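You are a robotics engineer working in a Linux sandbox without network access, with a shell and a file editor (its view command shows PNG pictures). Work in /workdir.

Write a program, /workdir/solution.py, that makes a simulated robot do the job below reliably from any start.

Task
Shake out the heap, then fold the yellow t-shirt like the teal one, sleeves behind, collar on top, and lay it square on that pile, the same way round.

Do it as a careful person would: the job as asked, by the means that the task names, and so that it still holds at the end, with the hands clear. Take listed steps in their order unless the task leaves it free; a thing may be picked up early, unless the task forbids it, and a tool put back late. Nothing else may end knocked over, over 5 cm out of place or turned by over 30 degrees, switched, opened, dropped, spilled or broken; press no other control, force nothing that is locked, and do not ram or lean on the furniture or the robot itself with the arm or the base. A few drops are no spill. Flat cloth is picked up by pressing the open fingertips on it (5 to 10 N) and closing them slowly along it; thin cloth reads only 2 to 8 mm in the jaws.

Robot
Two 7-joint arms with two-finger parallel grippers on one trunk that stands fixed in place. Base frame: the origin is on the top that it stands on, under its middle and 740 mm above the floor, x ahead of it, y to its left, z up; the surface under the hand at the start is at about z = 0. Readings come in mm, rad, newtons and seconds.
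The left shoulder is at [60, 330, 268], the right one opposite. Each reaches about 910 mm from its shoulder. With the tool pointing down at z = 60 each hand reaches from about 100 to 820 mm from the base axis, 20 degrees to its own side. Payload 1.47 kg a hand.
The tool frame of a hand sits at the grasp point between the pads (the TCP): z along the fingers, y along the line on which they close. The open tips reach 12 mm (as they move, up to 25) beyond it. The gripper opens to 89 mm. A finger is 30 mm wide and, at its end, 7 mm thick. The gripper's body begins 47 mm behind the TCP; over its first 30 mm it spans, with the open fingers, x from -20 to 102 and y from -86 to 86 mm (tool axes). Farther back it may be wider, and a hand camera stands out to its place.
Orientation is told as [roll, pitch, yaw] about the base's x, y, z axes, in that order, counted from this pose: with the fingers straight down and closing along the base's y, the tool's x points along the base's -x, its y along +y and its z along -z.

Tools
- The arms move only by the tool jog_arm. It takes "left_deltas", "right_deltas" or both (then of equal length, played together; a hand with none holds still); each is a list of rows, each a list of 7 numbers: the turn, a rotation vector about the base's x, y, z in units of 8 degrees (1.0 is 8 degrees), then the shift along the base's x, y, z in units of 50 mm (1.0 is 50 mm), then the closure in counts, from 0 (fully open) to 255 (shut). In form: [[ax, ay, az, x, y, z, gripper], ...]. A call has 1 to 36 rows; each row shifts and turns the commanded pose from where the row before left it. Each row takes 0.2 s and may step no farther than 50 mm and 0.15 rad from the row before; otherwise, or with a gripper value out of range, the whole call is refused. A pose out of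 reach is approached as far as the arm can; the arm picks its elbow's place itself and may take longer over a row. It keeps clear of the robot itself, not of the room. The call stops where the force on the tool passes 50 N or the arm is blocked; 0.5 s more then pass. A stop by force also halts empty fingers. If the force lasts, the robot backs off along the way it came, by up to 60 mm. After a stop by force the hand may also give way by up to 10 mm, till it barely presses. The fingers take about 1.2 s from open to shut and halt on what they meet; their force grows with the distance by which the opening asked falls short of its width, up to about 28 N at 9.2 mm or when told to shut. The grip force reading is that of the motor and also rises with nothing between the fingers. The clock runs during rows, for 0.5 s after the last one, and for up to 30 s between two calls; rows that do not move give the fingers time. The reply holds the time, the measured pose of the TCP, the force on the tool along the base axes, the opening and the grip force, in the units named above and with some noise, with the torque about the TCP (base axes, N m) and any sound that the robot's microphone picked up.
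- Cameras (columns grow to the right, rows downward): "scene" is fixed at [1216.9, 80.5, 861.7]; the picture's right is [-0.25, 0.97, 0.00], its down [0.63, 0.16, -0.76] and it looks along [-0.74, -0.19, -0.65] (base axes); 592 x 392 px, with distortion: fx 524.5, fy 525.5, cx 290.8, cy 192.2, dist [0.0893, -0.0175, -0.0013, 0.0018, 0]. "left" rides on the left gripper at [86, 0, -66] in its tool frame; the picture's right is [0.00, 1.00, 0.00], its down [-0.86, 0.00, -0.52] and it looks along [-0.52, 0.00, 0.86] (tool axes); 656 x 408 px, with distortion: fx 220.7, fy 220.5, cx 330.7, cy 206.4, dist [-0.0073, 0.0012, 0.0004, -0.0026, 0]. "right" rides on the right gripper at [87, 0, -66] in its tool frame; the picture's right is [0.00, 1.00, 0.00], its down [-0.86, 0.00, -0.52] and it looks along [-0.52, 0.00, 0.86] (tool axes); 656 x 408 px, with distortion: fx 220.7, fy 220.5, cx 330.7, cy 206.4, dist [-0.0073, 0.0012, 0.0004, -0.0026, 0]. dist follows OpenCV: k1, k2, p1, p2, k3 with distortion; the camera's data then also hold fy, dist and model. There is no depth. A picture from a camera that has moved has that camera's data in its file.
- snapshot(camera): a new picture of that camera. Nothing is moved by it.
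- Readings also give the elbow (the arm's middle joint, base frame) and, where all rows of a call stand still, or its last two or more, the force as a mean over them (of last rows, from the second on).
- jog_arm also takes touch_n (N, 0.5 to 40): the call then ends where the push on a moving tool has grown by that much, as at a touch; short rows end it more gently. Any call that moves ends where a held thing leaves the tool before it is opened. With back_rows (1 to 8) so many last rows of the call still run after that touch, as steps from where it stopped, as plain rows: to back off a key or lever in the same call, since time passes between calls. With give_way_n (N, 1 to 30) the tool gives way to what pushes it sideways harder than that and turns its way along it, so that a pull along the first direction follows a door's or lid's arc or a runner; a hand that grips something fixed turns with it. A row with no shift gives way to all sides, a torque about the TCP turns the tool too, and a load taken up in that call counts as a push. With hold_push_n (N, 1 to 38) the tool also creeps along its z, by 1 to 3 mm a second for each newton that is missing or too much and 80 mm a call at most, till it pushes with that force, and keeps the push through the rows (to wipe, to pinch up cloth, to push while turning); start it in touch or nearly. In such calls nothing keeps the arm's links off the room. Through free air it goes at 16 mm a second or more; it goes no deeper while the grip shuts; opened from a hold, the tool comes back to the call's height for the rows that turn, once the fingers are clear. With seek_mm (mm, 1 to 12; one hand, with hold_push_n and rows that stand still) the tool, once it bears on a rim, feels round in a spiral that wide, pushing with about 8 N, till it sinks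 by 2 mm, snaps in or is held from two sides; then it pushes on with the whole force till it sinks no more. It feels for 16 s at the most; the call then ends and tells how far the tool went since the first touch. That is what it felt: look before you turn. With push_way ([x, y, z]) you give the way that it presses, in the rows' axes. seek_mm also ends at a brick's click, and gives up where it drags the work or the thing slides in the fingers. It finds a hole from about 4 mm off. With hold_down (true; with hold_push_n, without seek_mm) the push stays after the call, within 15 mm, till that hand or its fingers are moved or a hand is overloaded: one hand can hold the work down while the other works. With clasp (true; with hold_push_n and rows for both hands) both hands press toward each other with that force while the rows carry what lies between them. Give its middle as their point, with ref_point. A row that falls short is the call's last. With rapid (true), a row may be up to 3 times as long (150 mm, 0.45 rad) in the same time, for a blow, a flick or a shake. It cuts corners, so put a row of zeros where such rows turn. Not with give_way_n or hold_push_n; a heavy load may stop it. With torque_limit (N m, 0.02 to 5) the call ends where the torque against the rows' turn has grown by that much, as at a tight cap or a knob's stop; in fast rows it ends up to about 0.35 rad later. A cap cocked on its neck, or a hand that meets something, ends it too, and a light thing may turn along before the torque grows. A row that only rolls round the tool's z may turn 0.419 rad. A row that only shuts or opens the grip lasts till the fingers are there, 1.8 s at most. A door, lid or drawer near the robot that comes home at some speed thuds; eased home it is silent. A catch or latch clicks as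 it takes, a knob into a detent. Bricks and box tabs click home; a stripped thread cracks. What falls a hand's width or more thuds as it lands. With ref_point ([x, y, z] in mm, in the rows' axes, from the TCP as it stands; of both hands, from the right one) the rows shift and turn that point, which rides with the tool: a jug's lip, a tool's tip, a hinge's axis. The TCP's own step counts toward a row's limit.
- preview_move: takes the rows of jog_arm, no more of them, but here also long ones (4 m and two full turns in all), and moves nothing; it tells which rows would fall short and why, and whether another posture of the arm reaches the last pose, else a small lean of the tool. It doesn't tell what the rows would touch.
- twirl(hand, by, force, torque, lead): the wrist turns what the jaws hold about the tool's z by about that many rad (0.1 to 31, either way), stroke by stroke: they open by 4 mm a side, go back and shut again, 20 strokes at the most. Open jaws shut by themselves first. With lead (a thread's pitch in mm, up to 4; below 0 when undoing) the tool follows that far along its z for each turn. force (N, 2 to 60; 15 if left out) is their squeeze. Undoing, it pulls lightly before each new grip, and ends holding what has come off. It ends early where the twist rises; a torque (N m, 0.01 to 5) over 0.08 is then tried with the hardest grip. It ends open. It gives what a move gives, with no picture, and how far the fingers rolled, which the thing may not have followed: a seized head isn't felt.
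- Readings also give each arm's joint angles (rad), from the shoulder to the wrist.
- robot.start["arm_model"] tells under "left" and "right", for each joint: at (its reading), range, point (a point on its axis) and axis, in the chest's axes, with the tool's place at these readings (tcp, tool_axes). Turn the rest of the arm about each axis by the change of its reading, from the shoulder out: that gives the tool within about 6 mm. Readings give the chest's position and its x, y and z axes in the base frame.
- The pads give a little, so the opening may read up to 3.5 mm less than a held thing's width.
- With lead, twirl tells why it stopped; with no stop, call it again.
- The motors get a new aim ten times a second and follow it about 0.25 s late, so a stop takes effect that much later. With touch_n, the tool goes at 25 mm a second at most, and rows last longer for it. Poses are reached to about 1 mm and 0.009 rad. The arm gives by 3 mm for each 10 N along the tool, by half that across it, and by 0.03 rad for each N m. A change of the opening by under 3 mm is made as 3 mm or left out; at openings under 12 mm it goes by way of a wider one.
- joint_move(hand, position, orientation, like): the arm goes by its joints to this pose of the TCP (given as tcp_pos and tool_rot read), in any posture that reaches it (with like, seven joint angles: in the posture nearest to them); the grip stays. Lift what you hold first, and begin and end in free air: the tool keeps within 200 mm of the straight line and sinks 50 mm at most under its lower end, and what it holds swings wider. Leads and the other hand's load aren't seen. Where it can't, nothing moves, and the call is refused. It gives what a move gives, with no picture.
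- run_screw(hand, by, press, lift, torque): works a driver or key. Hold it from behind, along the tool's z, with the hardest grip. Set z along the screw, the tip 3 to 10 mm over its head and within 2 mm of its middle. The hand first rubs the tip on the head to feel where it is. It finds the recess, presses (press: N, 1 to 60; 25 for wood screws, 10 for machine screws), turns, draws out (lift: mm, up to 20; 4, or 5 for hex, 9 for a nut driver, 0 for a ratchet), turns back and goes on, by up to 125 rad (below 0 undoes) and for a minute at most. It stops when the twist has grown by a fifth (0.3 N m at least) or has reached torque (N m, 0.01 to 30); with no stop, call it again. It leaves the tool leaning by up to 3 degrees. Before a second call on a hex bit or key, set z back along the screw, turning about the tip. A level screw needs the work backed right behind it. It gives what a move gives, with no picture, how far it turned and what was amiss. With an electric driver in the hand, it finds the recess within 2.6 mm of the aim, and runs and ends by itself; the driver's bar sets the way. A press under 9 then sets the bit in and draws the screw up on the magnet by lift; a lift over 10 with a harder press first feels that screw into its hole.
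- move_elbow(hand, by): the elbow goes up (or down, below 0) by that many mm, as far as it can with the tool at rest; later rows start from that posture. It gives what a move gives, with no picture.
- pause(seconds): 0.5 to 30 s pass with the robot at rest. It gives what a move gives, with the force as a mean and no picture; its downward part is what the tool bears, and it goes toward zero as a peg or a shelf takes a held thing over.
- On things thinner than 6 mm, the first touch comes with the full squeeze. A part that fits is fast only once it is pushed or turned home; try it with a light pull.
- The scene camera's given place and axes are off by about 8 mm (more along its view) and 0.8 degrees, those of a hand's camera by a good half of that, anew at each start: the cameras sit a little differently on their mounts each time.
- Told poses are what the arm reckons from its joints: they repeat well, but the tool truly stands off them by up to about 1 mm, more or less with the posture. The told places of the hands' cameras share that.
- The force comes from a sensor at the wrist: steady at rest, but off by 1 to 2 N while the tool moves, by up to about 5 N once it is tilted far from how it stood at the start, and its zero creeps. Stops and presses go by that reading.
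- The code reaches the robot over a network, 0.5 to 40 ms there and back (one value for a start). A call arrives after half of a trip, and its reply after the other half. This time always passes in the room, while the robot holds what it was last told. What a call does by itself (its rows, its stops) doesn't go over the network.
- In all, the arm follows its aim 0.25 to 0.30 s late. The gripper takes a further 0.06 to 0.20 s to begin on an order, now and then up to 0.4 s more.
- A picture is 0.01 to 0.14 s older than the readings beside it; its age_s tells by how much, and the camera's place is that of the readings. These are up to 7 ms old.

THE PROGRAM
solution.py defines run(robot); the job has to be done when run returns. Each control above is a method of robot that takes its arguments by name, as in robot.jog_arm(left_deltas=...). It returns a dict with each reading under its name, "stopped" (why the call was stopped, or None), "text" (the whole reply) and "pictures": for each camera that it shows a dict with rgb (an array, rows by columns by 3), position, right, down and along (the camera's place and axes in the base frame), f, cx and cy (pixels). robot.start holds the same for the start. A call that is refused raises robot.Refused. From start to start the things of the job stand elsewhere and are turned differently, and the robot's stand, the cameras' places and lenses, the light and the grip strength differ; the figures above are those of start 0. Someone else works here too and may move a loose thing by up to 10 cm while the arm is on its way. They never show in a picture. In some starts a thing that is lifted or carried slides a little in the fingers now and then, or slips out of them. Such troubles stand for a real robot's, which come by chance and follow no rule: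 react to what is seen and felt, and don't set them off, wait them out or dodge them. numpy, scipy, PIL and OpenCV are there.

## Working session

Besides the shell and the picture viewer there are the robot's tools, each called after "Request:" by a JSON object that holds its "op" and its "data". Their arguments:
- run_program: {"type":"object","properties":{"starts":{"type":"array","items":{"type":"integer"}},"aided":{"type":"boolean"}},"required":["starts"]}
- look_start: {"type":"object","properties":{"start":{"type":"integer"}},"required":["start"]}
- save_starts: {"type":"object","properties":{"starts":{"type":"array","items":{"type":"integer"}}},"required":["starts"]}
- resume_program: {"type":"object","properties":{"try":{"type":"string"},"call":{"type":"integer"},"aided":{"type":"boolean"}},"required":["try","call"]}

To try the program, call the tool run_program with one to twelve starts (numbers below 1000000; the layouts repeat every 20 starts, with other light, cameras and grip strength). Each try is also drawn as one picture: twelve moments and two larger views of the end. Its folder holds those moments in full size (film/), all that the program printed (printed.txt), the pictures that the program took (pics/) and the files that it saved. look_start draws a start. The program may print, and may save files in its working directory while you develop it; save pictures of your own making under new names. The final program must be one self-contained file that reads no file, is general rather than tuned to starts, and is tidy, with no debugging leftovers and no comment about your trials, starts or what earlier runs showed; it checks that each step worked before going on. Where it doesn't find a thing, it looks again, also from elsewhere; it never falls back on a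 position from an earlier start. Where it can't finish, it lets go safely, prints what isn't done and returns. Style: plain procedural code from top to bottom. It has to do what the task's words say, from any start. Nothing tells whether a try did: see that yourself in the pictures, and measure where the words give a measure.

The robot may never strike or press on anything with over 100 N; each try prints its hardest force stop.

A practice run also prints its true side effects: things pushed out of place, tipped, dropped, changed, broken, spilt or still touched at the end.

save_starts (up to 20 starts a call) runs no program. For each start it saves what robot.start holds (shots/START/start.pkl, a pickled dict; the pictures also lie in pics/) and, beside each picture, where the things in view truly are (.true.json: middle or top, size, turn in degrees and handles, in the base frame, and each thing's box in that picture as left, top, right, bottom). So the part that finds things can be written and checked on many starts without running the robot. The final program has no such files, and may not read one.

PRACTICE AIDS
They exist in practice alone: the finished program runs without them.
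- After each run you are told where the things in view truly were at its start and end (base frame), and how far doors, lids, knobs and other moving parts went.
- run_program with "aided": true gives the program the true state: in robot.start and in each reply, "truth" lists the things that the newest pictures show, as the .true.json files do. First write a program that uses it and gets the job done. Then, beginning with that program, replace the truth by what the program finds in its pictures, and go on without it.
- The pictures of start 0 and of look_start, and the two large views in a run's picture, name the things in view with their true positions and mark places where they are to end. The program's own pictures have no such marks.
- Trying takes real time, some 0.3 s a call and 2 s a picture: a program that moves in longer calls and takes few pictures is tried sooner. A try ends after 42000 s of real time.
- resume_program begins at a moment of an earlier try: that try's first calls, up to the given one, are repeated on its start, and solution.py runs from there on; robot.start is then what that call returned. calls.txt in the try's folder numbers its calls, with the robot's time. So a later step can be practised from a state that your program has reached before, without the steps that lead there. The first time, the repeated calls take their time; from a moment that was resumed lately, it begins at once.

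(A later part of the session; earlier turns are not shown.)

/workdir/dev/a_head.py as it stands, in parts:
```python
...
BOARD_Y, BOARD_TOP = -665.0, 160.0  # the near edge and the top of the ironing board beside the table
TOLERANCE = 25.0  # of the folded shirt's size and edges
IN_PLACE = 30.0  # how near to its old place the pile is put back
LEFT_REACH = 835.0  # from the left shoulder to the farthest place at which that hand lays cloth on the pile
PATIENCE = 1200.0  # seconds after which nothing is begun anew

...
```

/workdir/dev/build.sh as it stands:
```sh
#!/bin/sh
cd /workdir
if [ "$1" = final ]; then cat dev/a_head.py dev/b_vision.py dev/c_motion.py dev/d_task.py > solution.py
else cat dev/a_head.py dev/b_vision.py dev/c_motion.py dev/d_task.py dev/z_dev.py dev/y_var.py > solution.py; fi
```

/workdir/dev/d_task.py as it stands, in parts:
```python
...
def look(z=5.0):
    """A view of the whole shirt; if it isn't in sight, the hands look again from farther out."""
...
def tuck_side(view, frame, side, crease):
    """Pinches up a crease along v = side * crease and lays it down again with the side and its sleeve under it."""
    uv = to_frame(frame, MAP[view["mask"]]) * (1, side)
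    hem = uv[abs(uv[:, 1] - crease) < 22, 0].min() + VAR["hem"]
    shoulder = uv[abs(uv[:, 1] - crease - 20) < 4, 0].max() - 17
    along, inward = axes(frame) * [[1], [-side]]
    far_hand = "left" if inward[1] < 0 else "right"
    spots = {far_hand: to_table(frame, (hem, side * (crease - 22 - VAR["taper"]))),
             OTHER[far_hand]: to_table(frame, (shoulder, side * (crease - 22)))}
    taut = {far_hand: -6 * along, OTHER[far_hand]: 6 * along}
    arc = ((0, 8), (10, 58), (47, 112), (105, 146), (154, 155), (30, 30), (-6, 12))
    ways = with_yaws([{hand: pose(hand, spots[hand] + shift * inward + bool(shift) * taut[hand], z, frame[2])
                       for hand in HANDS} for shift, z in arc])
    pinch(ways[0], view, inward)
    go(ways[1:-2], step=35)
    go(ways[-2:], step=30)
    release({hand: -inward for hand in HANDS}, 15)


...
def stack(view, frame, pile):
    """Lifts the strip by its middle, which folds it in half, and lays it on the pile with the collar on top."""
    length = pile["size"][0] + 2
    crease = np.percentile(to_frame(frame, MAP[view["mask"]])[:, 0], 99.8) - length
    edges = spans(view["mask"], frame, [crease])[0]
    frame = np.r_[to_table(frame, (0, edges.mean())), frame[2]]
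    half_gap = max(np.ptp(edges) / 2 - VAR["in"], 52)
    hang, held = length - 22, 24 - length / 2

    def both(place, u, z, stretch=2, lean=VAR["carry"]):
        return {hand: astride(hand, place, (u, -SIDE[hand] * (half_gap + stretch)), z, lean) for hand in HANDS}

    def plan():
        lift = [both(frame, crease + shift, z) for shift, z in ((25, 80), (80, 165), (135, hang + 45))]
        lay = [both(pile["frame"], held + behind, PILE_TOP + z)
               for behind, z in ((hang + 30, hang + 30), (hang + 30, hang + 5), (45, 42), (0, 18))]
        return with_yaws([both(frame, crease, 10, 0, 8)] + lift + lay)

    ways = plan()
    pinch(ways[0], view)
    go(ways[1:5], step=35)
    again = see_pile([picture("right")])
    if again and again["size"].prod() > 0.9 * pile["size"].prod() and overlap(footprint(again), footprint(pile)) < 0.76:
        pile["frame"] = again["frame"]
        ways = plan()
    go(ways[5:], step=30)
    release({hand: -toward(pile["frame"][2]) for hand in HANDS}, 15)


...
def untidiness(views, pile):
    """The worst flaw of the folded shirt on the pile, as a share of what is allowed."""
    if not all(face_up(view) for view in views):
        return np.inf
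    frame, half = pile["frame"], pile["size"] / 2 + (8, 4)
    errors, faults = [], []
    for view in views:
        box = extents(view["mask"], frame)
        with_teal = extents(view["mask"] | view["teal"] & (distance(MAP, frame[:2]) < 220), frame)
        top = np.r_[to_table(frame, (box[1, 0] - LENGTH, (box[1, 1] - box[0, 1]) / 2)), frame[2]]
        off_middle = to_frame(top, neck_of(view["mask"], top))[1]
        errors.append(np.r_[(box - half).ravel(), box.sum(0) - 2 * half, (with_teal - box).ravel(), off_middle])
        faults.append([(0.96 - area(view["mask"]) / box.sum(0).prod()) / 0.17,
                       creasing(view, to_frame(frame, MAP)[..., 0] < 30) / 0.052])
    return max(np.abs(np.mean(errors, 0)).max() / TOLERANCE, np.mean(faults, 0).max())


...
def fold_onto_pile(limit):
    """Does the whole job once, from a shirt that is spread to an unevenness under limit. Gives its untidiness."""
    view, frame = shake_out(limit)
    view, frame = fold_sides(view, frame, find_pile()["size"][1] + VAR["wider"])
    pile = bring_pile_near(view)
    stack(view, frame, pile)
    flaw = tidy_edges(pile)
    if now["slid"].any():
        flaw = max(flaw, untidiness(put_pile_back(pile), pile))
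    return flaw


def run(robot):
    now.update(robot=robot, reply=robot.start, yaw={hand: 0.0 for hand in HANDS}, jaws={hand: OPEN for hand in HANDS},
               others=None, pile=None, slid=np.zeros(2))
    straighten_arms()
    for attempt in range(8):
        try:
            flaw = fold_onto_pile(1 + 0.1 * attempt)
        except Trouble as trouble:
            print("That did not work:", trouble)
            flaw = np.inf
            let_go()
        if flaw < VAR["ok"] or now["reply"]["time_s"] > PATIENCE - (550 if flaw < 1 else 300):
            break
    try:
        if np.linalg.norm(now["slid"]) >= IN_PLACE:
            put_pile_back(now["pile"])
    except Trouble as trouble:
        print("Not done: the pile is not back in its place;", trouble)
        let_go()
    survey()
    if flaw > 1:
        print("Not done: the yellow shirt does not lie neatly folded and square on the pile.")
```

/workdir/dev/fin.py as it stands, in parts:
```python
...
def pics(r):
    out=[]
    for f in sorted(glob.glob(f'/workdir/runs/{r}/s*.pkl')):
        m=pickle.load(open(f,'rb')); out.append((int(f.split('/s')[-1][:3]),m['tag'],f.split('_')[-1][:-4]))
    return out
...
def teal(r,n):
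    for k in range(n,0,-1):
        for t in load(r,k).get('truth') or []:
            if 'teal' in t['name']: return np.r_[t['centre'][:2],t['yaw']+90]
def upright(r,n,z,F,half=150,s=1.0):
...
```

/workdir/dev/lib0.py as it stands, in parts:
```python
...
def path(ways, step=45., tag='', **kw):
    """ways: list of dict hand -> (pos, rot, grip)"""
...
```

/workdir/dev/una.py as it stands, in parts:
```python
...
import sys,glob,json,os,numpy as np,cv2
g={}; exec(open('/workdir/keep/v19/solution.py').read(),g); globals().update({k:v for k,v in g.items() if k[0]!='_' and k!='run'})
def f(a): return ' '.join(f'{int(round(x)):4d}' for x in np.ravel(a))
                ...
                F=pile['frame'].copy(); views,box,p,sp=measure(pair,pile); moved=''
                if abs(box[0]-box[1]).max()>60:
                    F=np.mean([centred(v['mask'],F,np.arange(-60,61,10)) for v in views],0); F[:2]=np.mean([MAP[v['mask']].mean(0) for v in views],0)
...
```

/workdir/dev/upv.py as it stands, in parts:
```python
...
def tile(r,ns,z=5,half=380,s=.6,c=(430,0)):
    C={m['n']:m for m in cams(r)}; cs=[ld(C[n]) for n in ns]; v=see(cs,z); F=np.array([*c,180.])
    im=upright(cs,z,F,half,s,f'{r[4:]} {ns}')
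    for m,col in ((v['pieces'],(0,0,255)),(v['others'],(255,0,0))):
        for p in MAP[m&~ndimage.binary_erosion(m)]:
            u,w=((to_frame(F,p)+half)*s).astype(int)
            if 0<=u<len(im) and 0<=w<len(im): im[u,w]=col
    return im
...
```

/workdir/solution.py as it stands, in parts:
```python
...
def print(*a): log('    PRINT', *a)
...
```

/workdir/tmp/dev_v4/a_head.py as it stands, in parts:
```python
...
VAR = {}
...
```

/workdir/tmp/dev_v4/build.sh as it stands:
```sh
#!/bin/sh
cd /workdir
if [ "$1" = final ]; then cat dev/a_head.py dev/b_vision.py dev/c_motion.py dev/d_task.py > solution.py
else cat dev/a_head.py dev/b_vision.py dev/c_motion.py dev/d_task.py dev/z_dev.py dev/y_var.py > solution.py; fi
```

```bash
cd /workdir; python dev/hems.py 028; for n in 20 24 30 35 21 28 31 29 22 23 34 37; do echo "== $n $(grep -c TROUBLE runs/028_start$n/log.txt) $(grep -o 'real=[0-9]*' runs/028_start$n/log.txt | tail -1)"; grep -E "LOOK|PRINT" runs/028_start$n/log.txt | sed 's/[.] / /g; s/[.]\]/]/g; s/  */ /g'; done
cat > dev/st.py <<'E'
"""st.py TAG [starts]: for each stack the strip, the hanging shirt, the first and the last look from above"""
import sys; sys.path.insert(0,'/workdir/dev')
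from fin import *
ims=[]
for n0 in sys.argv[2].split(','):
    r=f'{sys.argv[1]}_start{n0}'; P=pics(r)
    for n,t,c in P:
        if t!='stack' or c!='right': continue
        tk=[m for m,t,c in P if t=='fold_sides.look.survey' and c=='left' and m<n][-1]
        L=[]
        for m,t,c in P:
            if m>n and t.startswith('shake_out'): break
            if m>n and t.endswith('look_at_stack.pictures_from_above'): L.append(m)
        if not L: continue
        ims+=[tile(r,6,[tk,tk+1],270,1.11)[:,70:230]]+[upright(r,m,56,teal(r,m))[:,20:280] for m in (L[1],L[-2])]
rows=[np.hstack(ims[i:i+3]) for i in range(0,len(ims),3)]; rows+=[rows[0]*0]*(-len(rows)%3)
cv2.imwrite('/workdir/tmp/m0.png',np.vstack([np.hstack(rows[i:i+3]) for i in range(0,len(rows),3)]))
E
python dev/st.py 028 20,21,22,24,28,23,30,31,34,35,29,37
```

```text
== 20 0 real=6872
 LOOK edges [110 104 112 90] size [221 195] left [ -80 -85 -93 -102 -104] right [85 82 85 89 90] untidy 0.58
 LOOK edges [109 97 112 91] size [221 188] left [-80 -84 -91 -94 -96] right [85 83 86 90 90] untidy 0.58
== 24 0 real=7244
 LOOK edges [112 110 105 95] size [217 205] left [ -80 -89 -99 -107 -107] right [86 85 92 93 91] untidy 1.03
 LOOK edges [112 104 104 95] size [216 199] left [ -80 -88 -96 -101 -96] right [86 86 93 93 89] untidy 0.78
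 LOOK edges [111 101 104 95] size [215 196] left [-80 -87 -95 -98 -96] right [86 85 92 93 90] untidy 0.64
== 30 0 real=7685
 LOOK edges [103 94 116 107] size [219 201] left [-87 -88 -88 -91 -91] right [ 87 93 101 106 104] untidy 0.81
 LOOK edges [102 94 118 96] size [220 190] left [-86 -88 -88 -91 -92] right [88 92 95 92 88] untidy 0.59
== 35 0 real=7428
 LOOK edges [108 92 113 97] size [220 189] left [-83 -85 -87 -90 -92] right [86 84 88 96 95] untidy 0.52
 LOOK edges [108 92 112 94] size [221 187] left [-84 -86 -88 -90 -92] right [85 83 87 94 93] untidy 0.53
 LOOK edges [113 98 111 87] size [225 186] left [-96 -96 -96 -98 -98] right [73 73 79 87 87] untidy 0.53
== 21 0 real=7653
 LOOK edges [103 94 122 104] size [225 199] left [-80 -81 -86 -91 -94] right [ 88 91 97 101 103] untidy 0.76
 LOOK edges [103 94 123 96] size [226 190] left [-80 -81 -86 -91 -93] right [89 90 94 94 93] untidy 0.47
== 28 0 real=6586
 LOOK edges [117 111 112 101] size [229 212] left [ -93 -100 -104 -108 -108] right [ 93 96 98 101 97] untidy 0.96
 LOOK edges [116 107 115 100] size [230 207] left [ -93 -100 -102 -105 -99] right [ 93 96 98 100 97] untidy 0.76
 LOOK edges [116 107 115 99] size [231 206] left [ -93 -100 -102 -105 -98] right [94 96 98 99 96] untidy 0.73
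 LOOK edges [117 118 115 87] size [232 206] left [-110 -114 -116 -115 -108] right [78 82 86 87 85] untidy 0.98
== 31 0 real=6443
 LOOK edges [111 115 117 103] size [228 217] left [ -88 -98 -107 -113 -113] right [ 87 89 95 102 100] untidy 1.35
 LOOK edges [110 105 117 96] size [227 201] left [ -89 -97 -104 -103 -99] right [87 88 93 96 94] untidy 0.69
 LOOK edges [109 101 118 95] size [227 196] left [-90 -97 -99 -98 -93] right [87 88 93 94 94] untidy 0.50
== 29 0 real=7650
 LOOK edges [112 103 105 98] size [218 201] left [ -80 -86 -94 -103 -87] right [86 87 92 97 96] untidy 0.91
 LOOK edges [112 95 106 92] size [218 187] left [-80 -85 -91 -95 -81] right [87 87 91 92 90] untidy 0.42
 LOOK edges [113 99 104 89] size [217 188] left [-92 -95 -97 -99 -86] right [73 78 85 89 84] untidy 0.42
== 22 0 real=7880
 LOOK edges [113 109 120 109] size [233 219] left [ -92 -95 -100 -106 -108] right [ 93 96 103 109 109] untidy 1.34
 LOOK edges [112 100 120 98] size [232 198] left [-93 -94 -96 -97 -97] right [94 95 97 95 94] untidy 0.56
 LOOK edges [117 110 117 89] size [235 199] left [-108 -108 -107 -107 -106] right [80 83 87 88 86] untidy 0.69
== 23 0 real=7738
 LOOK edges [114 106 109 86] size [222 192] left [ -83 -88 -94 -103 -105] right [86 82 84 84 83] untidy 0.64
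 LOOK edges [112 98 109 86] size [221 184] left [-85 -87 -92 -95 -97] right [86 82 85 84 84] untidy 0.53
 LOOK edges [113 96 109 86] size [221 182] left [-85 -87 -92 -93 -95] right [86 82 84 84 84] untidy 0.53
 LOOK edges [115 98 106 84] size [221 182] left [-95 -94 -97 -97 -96] right [76 76 81 83 83] untidy 0.55
== 34 0 real=7440
 LOOK edges [108 93 116 97] size [224 189] left [-84 -86 -89 -92 -92] right [85 87 93 96 93] untidy 0.48
 LOOK edges [109 93 115 94] size [224 187] left [-85 -86 -88 -91 -92] right [85 87 93 93 89] untidy 0.50
== 37 0 real=10661
 LOOK edges [108 96 115 110] size [222 206] left [-87 -93 -95 -96 -95] right [ 90 94 99 108 107] untidy 0.91
 LOOK edges [108 96 113 99] size [221 195] left [-87 -93 -95 -94 -96] right [90 93 96 97 96] untidy 0.46
 LOOK edges [111 107 110 91] size [221 198] left [-102 -107 -106 -104 -103] right [76 81 85 90 89] untidy 0.63Traceback (most recent call last):
  File "/workdir/dev/st.py", line 16, in <module>
    rows=[np.hstack(ims[i:i+3]) for i in range(0,len(ims),3)]; rows+=[rows[0]*0]*(-len(rows)%3)
                                                                      ~~~~^^^
IndexError: list index out of range
```

View /workdir/tmp/m0.png

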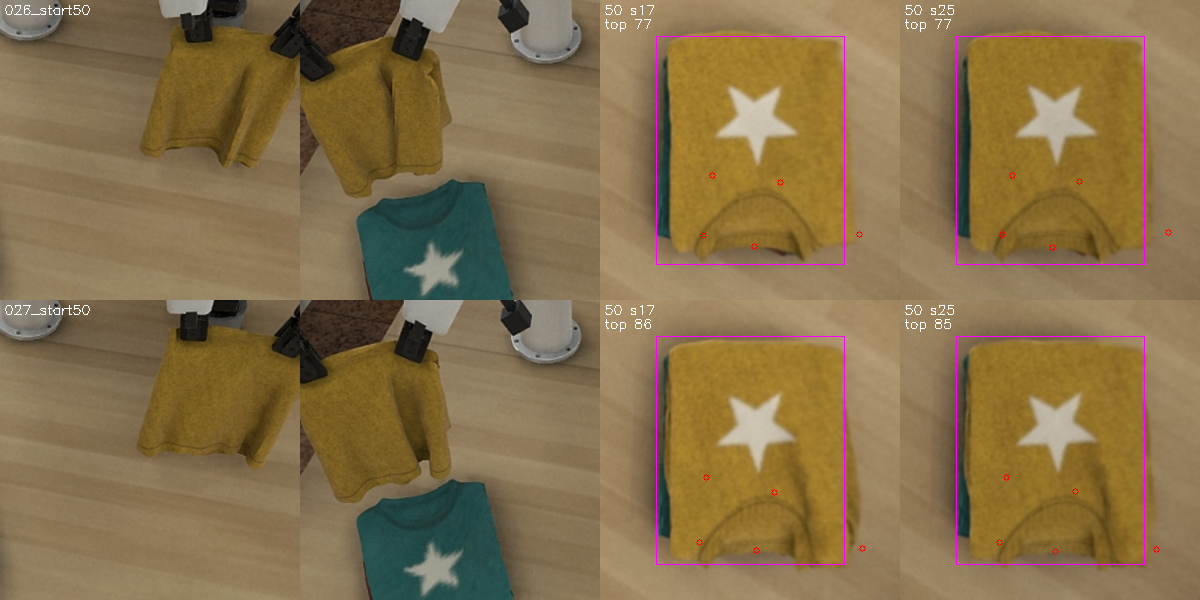

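```bash
cd /workdir; sed -i "s/if t!='stack' or c!='right'/if t.split('.')[-1]!='stack' or c!='right'/" dev/hems.py dev/st.py; python dev/hems.py 028;  python dev/st.py 028 20,21,22,24,28,23,30,31,34,35,29,37
```

```text
028/20 flat 298 | edges hem  -90   85 mid 163 sh 172 corners  -15   32 sleeves  -45   60 | v  -44   57 z   44   56 top 79 | v  -38   58 z   44   55 top 79
028/21 flat 312 | edges hem  -74   78 mid 166 sh 172 corners    4   10 sleeves  -44   55 | v  -31   54 z   50   50 top 78 | v  -31   48 z   50   51 top 80
028/22 flat 305 | edges hem  -87   87 mid 177 sh 188 corners  -32   26 sleeves  -42   47 | v  -45   54 z   58   48 top 75 | v  -40   47 z   57   47 top 79
028/23 flat 306 | edges hem  -86   82 mid 166 sh 168 corners  -20   22 sleeves  -56   60 | v  -40   39 z   55   49 top 76 | v  -35   41 z   54   49 top 76
028/24 flat 286 | edges hem  -79   78 mid 159 sh 173 corners  -25    4 sleeves  -36   53 | v  -58   37 z   50   52 top 80 | v  -54   39 z   48   52 top 80
028/28 flat 293 | edges hem  -91   91 mid 181 sh 187 corners  -14   54 sleeves  -37   47 | v  -65   68 z   55   51 top 80 | v  -60   68 z   55   51 top 81
028/29 flat 298 | edges hem  -78   82 mid 165 sh 181 corners    0   25 sleeves  -32   56 | v  -67   62 z   52   52 top 80 | v  -59   56 z   53   55 top 83
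028/30 flat 303 | edges hem  -85   89 mid 180 sh 178 corners  -26   11 sleeves  -38   51 | v  -51   34 z   58   47 top 82 | v  -52   30 z   59   48 top 82
028/31 flat 310 | edges hem  -79   85 mid 174 sh 184 corners  -23   13 sleeves  -46   47 | v  -54   35 z   61   56 top 78 | v  -47   34 z   58   56 top 78
028/34 flat 307 | edges hem  -81   84 mid 167 sh 174 corners    0   34 sleeves  -53   51 | v  -63   39 z   57   52 top 76 | v  -63   39 z   57   52 top 77
028/35 flat 295 | edges hem  -81   77 mid 166 sh 176 corners  -10   16 sleeves  -50   63 | v   -9   42 z   50   47 top 77 | v   -8   42 z   50   47 top 77
028/37 flat 292 | edges hem  -88   92 mid 176 sh 180 corners  -23   41 sleeves  -46   64 | v  -44   83 z   56   53 top 78 | v  -43   70 z   57   48 top 83
```

View /workdir/tmp/m0.png

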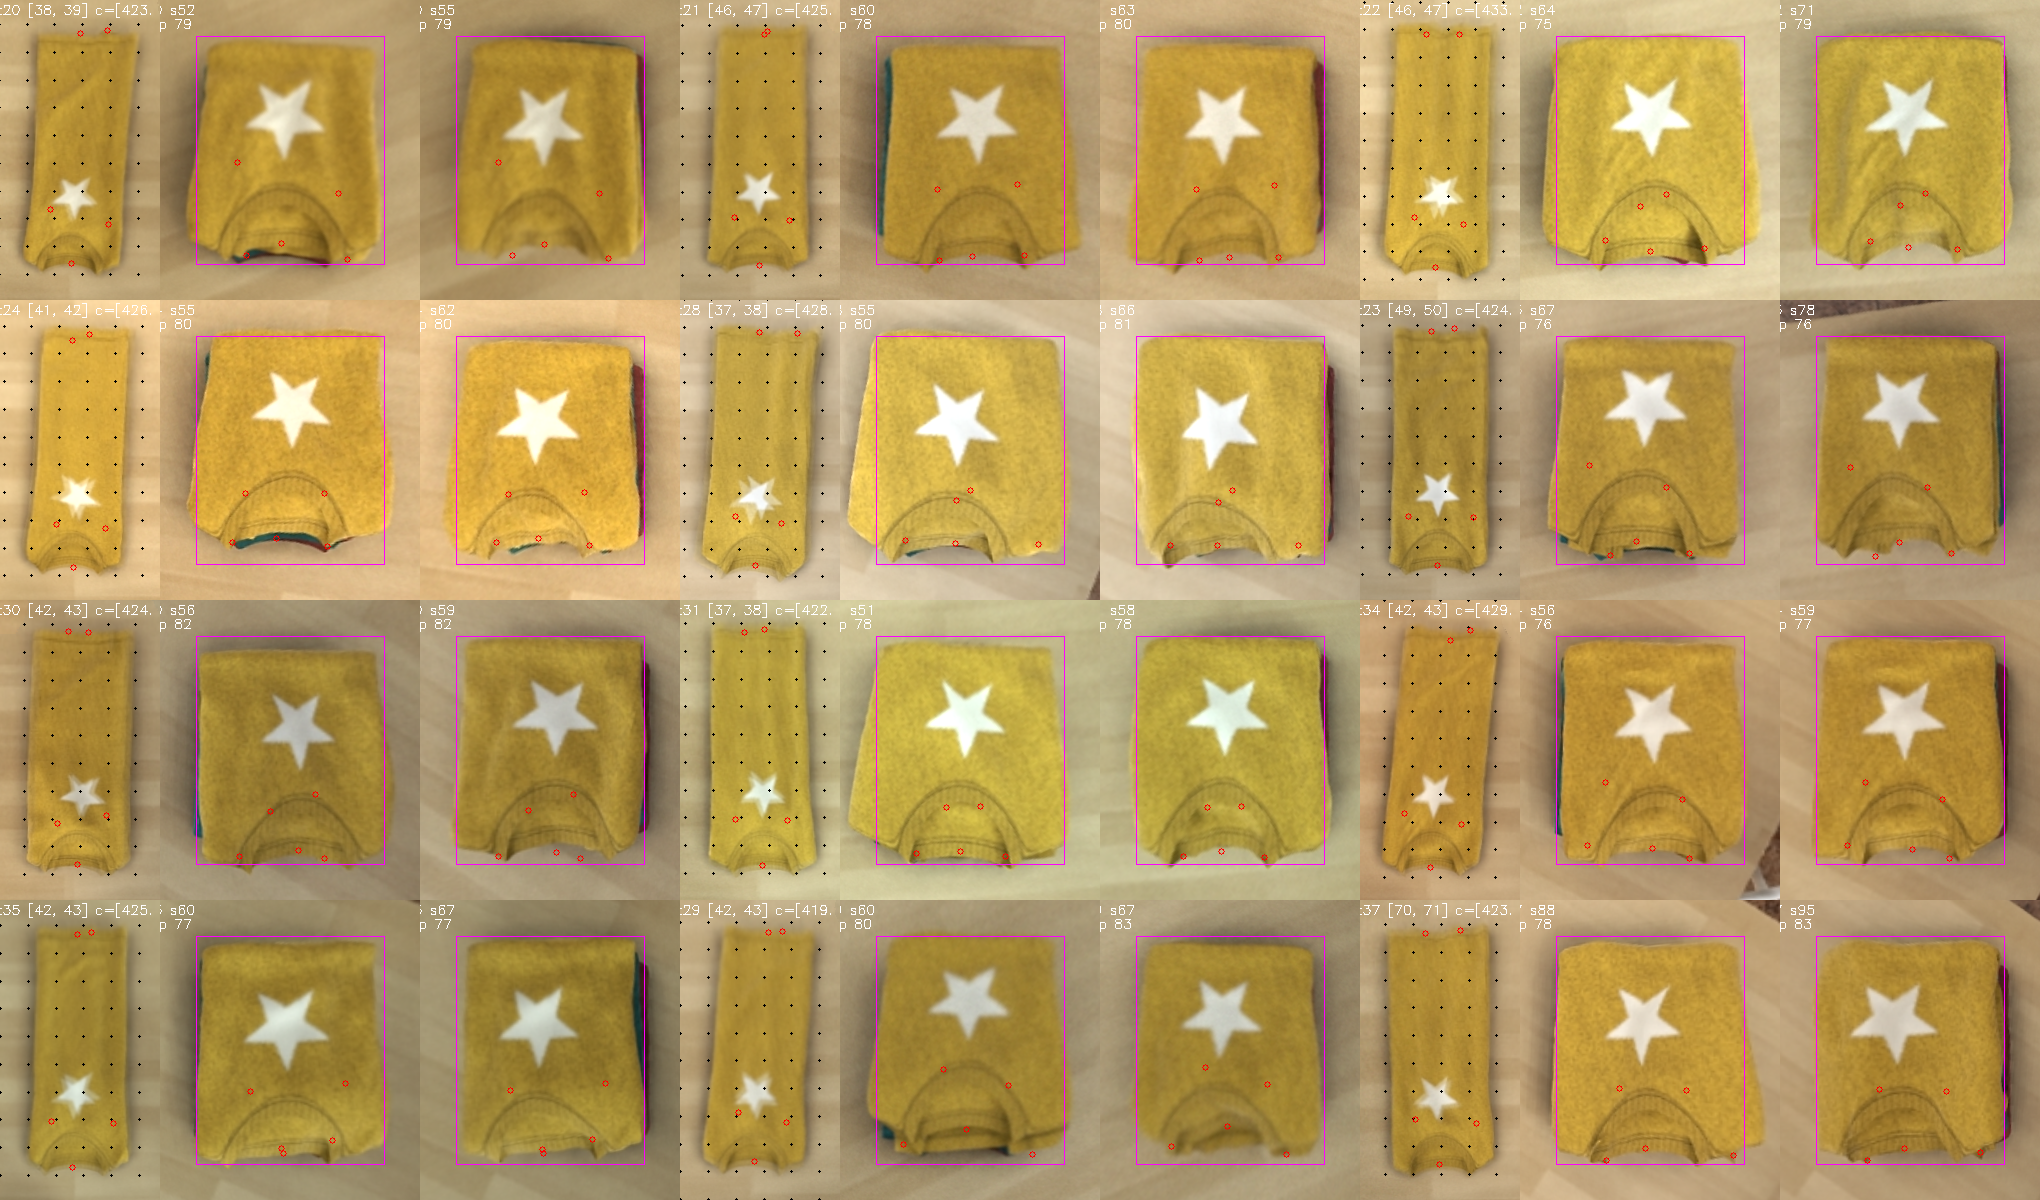

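```bash
cd /workdir; python - <<'E'
def sub(f,a,b):
    s=open(f).read(); assert s.count(a)==1,(f,a,s.count(a)); open(f,'w').write(s.replace(a,b))
f='dev/d_task.py'
sub(f,'VAR["hem"]','50'); sub(f,'VAR["taper"]','TAPER'); sub(f,' + VAR["wider"]',''); sub(f,'VAR["ok"]','0.8')
sub(f,'VAR["in"]','22'); sub(f,'VAR["carry"]','13')
sub(f,'pile["size"] / 2 + (8, 4)','pile["size"] / 2 + (8, 5)')
sub(f,'''        errors.append(np.r_[(box - half).ravel(), box.sum(0) - 2 * half, (with_teal - box).ravel(), off_middle])
''','''        errors.append(np.r_[(box - half).ravel(), box.sum(0) - 2 * half, (with_teal - box).ravel(), off_middle])
''')
sub(f,'''    return max(np.abs(np.mean(errors, 0)).max() / TOLERANCE, np.mean(faults, 0).max())
''','''    errors = np.mean(errors, 0)
    return max(np.abs(errors).max() / TOLERANCE, errors[:4].max() / OVERHANG, np.mean(faults, 0).max())
''')
sub('dev/a_head.py','''TOLERANCE = 25.0  # of the folded shirt's size and edges
''','''TOLERANCE = 25.0  # of the folded shirt's size and edges
OVERHANG = 15.0  # how far anything may stick out
TAPER = 9.0  # each side is folded this much deeper at the hem, which keeps it shut while the shirt hangs
''')
sub('dev/a_head.py','PATIENCE = 1200.0','PATIENCE = 1300.0')
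E
cat > dev/y_var.py <<'E'


def variant(n):
    pass
def resumed():
    pass
E
sh dev/build.sh; for n in 14 9; do python dev/mock.py $n f 2>&1 | tr '\n' ';'; echo; done; sh dev/build.sh final; awk 'length>120{print FILENAME": "FNR}' solution.py; grep -n VAR solution.py; python -m pyflakes solution.py; sed -n '/^def shake_out/,/^def pictures_from_above/p;/^def astride/,/^def put_pile_back/p' solution.py
```

```text
side 14.6 s;side 16.6 s;near 6.1 s;stack 16.9 s;  CLOSE tidy_edges.pat_sides 10 [349.6, -369.1, 70.3] [441.6, -541.2, 71.0];  CLOSE tidy_edges.pat_sides 10 [352.2, -368.6, 70.3] [442.0, -540.2, 71.0];check 36.1 s;1.6739445656658085;back 6.7 s;
side 14.6 s;side 16.6 s;    slid [34. 67.] [ 480. -475.  130. -117.    0.    0.];    slid [-58.  30.] [ 640. -388.  130. -207.    0.    0.];near 26.6 s;stack 15.5 s;check 47.7 s;1.6828309970667;    slid [ 58. -30.] [ 399. -264.  130.  -27.   18.   -9.];    slid [-34. -67.] [ 583. -274.  130. -117.   -9.  -18.];back 19.5 s;
def shake_out(limit):
    """Gets the shirt to lie flat and face up, with its collar to the robot. Gives that view and its frame.

    limit is the unevenness that will do; it grows with each lay that misses it. After mishaps in a row, the shirt
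    is taken by other places.
    """
    ends, proven, by_hem, smoothed, fits, mishaps = [], 0, 0, False, [], 0
    while now["reply"]["time_s"] < PATIENCE:
        view = look()
        frame, fit = fit_outline(view["mask"], OUTLINE)
        if smoothed:
            if unevenness(view, frame, fit) < limit:
                return view, frame
            limit += 0.2
        by_shoulders, miss = fit_shoulders(view["mask"], frame, 155)
        known = fit > 0.7 and mishaps % 5 < 2
        ready = known and face_up(view) and miss < 6.5 + 4 * by_hem and not smoothed
        smoothed = False
        try:
            laid = ready and spread_by_shoulders(view, by_shoulders)
            if laid:
                smoothed, by_hem = True, 0
            elif known:
                laid = spread_by_hem(view, frame)
                by_hem += bool(laid)
            if laid:
                ends, proven, fits = laid, 2, []
            elif ends and mishaps % 5 < 4:
                stuck = len(fits) >= 3 and fit < fits[-2] + 0.06
                fits = [] if stuck else fits + [fit]
                ends = spread_by_next_tip(view, ends, max(proven, 1), stuck)
                proven = min(proven + 1, len(ends))
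            else:
                ends, proven = [lift_heap()], 0
            mishaps = 0
        except Trouble as trouble:
            print("Trying again:", trouble)
            ends = let_go() or ends
            proven, mishaps = min(proven, len(ends)), mishaps + 1
    raise Trouble("the shirt does not lie open")


# ---------------------------------------------------------------- folding

def centre_line(mask, frame, side):
    """The frame whose u axis runs from the middle of the hem, as told from one side, to the middle of the collar."""
    edge = (side * spans(mask, frame, (30, 50, 70))).max(1).mean()
    hem = to_table(frame, (50, side * (edge - HALF_WIDTH + CELL)))
    along = unit(neck_of(mask, frame) - hem)
    return np.r_[hem - 50 * along, angle_of(along)]


def tuck_side(view, frame, side, crease):
    """Pinches up a crease along v = side * crease and lays it down again with the side and its sleeve under it."""
    uv = to_frame(frame, MAP[view["mask"]]) * (1, side)
    hem = uv[abs(uv[:, 1] - crease) < 22, 0].min() + 50
    shoulder = uv[abs(uv[:, 1] - crease - 20) < 4, 0].max() - 17
    along, inward = axes(frame) * [[1], [-side]]
    far_hand = "left" if inward[1] < 0 else "right"
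    spots = {far_hand: to_table(frame, (hem, side * (crease - 22 - TAPER))),
             OTHER[far_hand]: to_table(frame, (shoulder, side * (crease - 22)))}
    taut = {far_hand: -6 * along, OTHER[far_hand]: 6 * along}
    arc = ((0, 8), (10, 58), (47, 112), (105, 146), (154, 155), (30, 30), (-6, 12))
    ways = with_yaws([{hand: pose(hand, spots[hand] + shift * inward + bool(shift) * taut[hand], z, frame[2])
                       for hand in HANDS} for shift, z in arc])
    pinch(ways[0], view, inward)
    go(ways[1:-2], step=35)
    go(ways[-2:], step=30)
    release({hand: -inward for hand in HANDS}, 15)


def fold_sides(view, frame, width):
    """Tucks both sides under, so that a strip of the given width is left. Gives its view and its frame."""
    for side, greatest in ((-1, np.inf), (1, width / 2)):
        tuck_side(view, centre_line(view["mask"], frame, side), side, width / 2)
        view = look(8.0)
        frame, fit = fit_outline(view["mask"], np.clip(OUTLINE, (0, -width / 2), (LENGTH, greatest)), [frame[2]])
        if fit < 0.85 or not face_up(view):
            raise Trouble("a side is not folded neatly")
    frame = centred(view["mask"], frame, np.arange(110, 371, 20))
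    if np.abs(to_frame(frame, MAP[view["mask"]])[:, 1]).max() > width / 2 + TOLERANCE:
        raise Trouble("a sleeve or a corner sticks out")
    return view, frame


# ---------------------------------------------------------------- stacking

def pictures_from_above(spot):
def astride(hand, frame, uv, z, lean=0):
    """A pose that leans inward and closes along a frame's u axis, as nearly as the wrist's range allows."""
    spot, yaw = to_table(frame, uv), 270 + wrap(frame[2] - 180)
    if hand == "left":
        yaw = min(yaw, angle_of(spot - SHOULDER[hand][:2]) + 345)
    return pose(hand, spot, z, yaw, SIDE[hand] * lean * toward(frame[2] + 90))


def stack(view, frame, pile):
    """Lifts the strip by its middle, which folds it in half, and lays it on the pile with the collar on top."""
    length = pile["size"][0] + 2
    crease = np.percentile(to_frame(frame, MAP[view["mask"]])[:, 0], 99.8) - length
    edges = spans(view["mask"], frame, [crease])[0]
    frame = np.r_[to_table(frame, (0, edges.mean())), frame[2]]
    half_gap = max(np.ptp(edges) / 2 - 22, 52)
    hang, held = length - 22, 24 - length / 2

    def both(place, u, z, stretch=2, lean=13):
        return {hand: astride(hand, place, (u, -SIDE[hand] * (half_gap + stretch)), z, lean) for hand in HANDS}

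    def plan():
        lift = [both(frame, crease + shift, z) for shift, z in ((25, 80), (80, 165), (135, hang + 45))]
        lay = [both(pile["frame"], held + behind, PILE_TOP + z)
               for behind, z in ((hang + 30, hang + 30), (hang + 30, hang + 5), (45, 42), (0, 18))]
        return with_yaws([both(frame, crease, 10, 0, 8)] + lift + lay)

    ways = plan()
    pinch(ways[0], view)
    go(ways[1:5], step=35)
    again = see_pile([picture("right")])
    if again and again["size"].prod() > 0.9 * pile["size"].prod() and overlap(footprint(again), footprint(pile)) < 0.76:
        pile["frame"] = again["frame"]
        ways = plan()
    go(ways[5:], step=30)
    release({hand: -toward(pile["frame"][2]) for hand in HANDS}, 15)


def look_at_stack(pile):
    survey()
    return [see([cam], PILE_TOP + 14) for cam in pictures_from_above(pile["frame"][:2])]


def extents(mask, frame):
    """How far a mask reaches from a frame's origin: along -u and -v in the first row, along u and v in the second."""
    uv = to_frame(frame, MAP[mask])
    return np.array([-uv.min(0), uv.max(0)])


def untidiness(views, pile):
    """The worst flaw of the folded shirt on the pile, as a share of what is allowed."""
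    if not all(face_up(view) for view in views):
        return np.inf
    frame, half = pile["frame"], pile["size"] / 2 + (8, 5)
    errors, faults = [], []
    for view in views:
        box = extents(view["mask"], frame)
        with_teal = extents(view["mask"] | view["teal"] & (distance(MAP, frame[:2]) < 220), frame)
        top = np.r_[to_table(frame, (box[1, 0] - LENGTH, (box[1, 1] - box[0, 1]) / 2)), frame[2]]
        off_middle = to_frame(top, neck_of(view["mask"], top))[1]
        errors.append(np.r_[(box - half).ravel(), box.sum(0) - 2 * half, (with_teal - box).ravel(), off_middle])
        faults.append([(0.96 - area(view["mask"]) / box.sum(0).prod()) / 0.17,
                       creasing(view, to_frame(frame, MAP)[..., 0] < 30) / 0.052])
    errors = np.mean(errors, 0)
    return max(np.abs(errors).max() / TOLERANCE, errors[:4].max() / OVERHANG, np.mean(faults, 0).max())


def pat_sides(frame, places, depths):
    """Nudges the sides of the folded shirt inward by some depths, at a place (u, v) on its edge for each hand."""
    ways = with_yaws([{hand: astride(hand, frame, place - (0, SIDE[hand] * (15 + out - part * depth)), PILE_TOP + z)
                       for hand, place, depth in zip(HANDS, places, depths)}
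                      for out, part, z in ((16, 0, 90), (16, 0, 5), (0, 1, 5), (16, 0, 8), (16, 0, 90))])
    travel(ways[0], 36)
    go(ways[1:2])
    go(ways[2:3], step=15)
    go(ways[3:])


def tidy_edges(pile):
    """Pats the shirt's sides, which spread while it hangs, back to the pile's edges. Gives its untidiness."""
    views, stations = look_at_stack(pile), np.arange(20, 91, 10)
    for allowed in (3, 6):
        edges = np.mean([spans(view["mask"], pile["frame"], stations) for view in views], 0) * (-1, 1)
        over = edges.max(0) - pile["size"][1] / 2 - 5
        if not all(face_up(view) for view in views) or not allowed < over.max() < 40:
            break
        weights = np.maximum(edges - edges.max(0) + 8, 0)
        places = np.c_[np.minimum(stations @ weights / weights.sum(0), 74), edges.max(0) * (-1, 1)]
        pat_sides(pile["frame"], places, np.clip(2.2 * over, 0, 34))
        views = look_at_stack(pile)
    return untidiness(views, pile)
def put_pile_back(pile):
python3.13: No module named pyflakes
```

```bash
cd /workdir; mkdir -p keep/v20; cp dev/[a-d]_*.py dev/y_var.py dev/z_dev.py solution.py keep/v20/; sed -i 's#keep/v19/solution.py#keep/v20/solution.py#; s/abs(box\[0\]-box\[1\]).max()>60/abs(box[0]-box[1]).max()>60 or (pair is a["looks"][-1] and np.linalg.norm(pile["frame"][:2]-first["frame"][:2])>25)/' dev/una.py; python dev/una.py 028 | grep -v pile | sed 's/  */ /g' | cut -c1-110
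```

```text
 edges 110 104 112 90 size 221 195 widths 165 168 178 191 193 untidy 0.89 
 edges 109 97 112 91 size 221 188 widths 166 167 177 184 187 untidy 0.58 
 edges 103 94 122 104 size 225 199 widths 168 172 183 192 197 untidy 0.90 
 edges 103 94 123 96 size 226 190 widths 169 172 180 185 186 untidy 0.79 
 edges 113 109 120 109 size 233 219 widths 185 191 203 215 217 untidy 1.26 
 edges 112 100 120 98 size 232 198 widths 187 189 193 192 191 untidy 0.56 
 edges 116 100 116 100 size 233 199 widths 189 192 194 195 192 untidy 0.56 back at 491 -380 176
 edges 114 106 109 86 size 222 192 widths 169 170 178 187 189 untidy 1.00 
 edges 112 98 109 86 size 221 184 widths 171 170 176 180 181 untidy 0.53 
 edges 113 96 109 86 size 221 182 widths 171 170 176 177 179 untidy 0.53 
 edges 110 91 110 91 size 220 182 widths 171 170 176 179 180 untidy 0.50 back at 645 -419 171
 edges 112 110 105 95 size 217 205 widths 166 174 191 200 197 untidy 1.29 
 edges 112 104 104 95 size 216 199 widths 166 174 189 194 185 untidy 0.88 
 edges 111 101 104 95 size 215 196 widths 166 172 187 191 187 untidy 0.66 
 edges 117 111 112 101 size 229 212 widths 186 196 203 208 205 untidy 1.06 
 edges 116 107 115 100 size 230 207 widths 187 196 201 205 195 untidy 0.81 
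 edges 116 107 115 99 size 231 206 widths 187 196 201 204 195 untidy 0.78 
 edges 116 103 116 103 size 232 205 widths 187 195 201 202 194 untidy 0.61 back at 548 -419 204
 edges 112 103 105 98 size 218 201 widths 166 174 186 200 183 untidy 0.85 
 edges 112 95 106 92 size 218 187 widths 167 172 181 187 171 untidy 0.42 
 edges 108 94 108 94 size 217 188 widths 166 172 181 187 177 untidy 0.40 back at 526 -400 157
 edges 103 94 116 107 size 219 201 widths 174 181 189 198 195 untidy 1.04 
 edges 102 94 118 96 size 220 190 widths 175 180 184 183 180 untidy 0.59 
 edges 111 115 117 103 size 228 217 widths 175 187 202 215 213 untidy 1.47 
 edges 110 105 117 96 size 227 201 widths 176 185 197 199 193 untidy 0.80 
 edges 109 101 118 95 size 227 196 widths 177 185 193 192 187 untidy 0.55 
 edges 108 93 116 97 size 224 189 widths 169 173 182 188 185 untidy 0.48 
 edges 109 93 115 94 size 224 187 widths 170 173 181 184 181 untidy 0.50 
 edges 108 92 113 97 size 220 189 widths 169 168 175 186 187 untidy 0.52 
 edges 108 92 112 94 size 221 187 widths 169 169 174 184 185 untidy 0.53 
 edges 111 93 111 93 size 221 187 widths 170 170 175 184 184 untidy 0.53 back at 582 -389 208
 edges 108 96 115 110 size 222 206 widths 176 186 194 204 202 untidy 1.14 
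 edges 108 96 113 99 size 221 195 widths 178 186 191 191 192 untidy 0.39 
 edges 111 98 111 98 size 221 195 widths 179 187 191 192 192 untidy 0.42 back at 603 -404 217
```

```bash
cd /workdir; sed -i 's#pile\["size"\] / 2 + (8, 5)#pile["size"] / 2 + (9, 5)#' dev/d_task.py; sh dev/build.sh final; cp dev/[a-d]_*.py solution.py keep/v20/; python -c "import solution; print(solution.run)"; rm -rf __pycache__; wc -l solution.py
```

```text
<function run at 0x7fb692467ec0>
1015 solution.py
```

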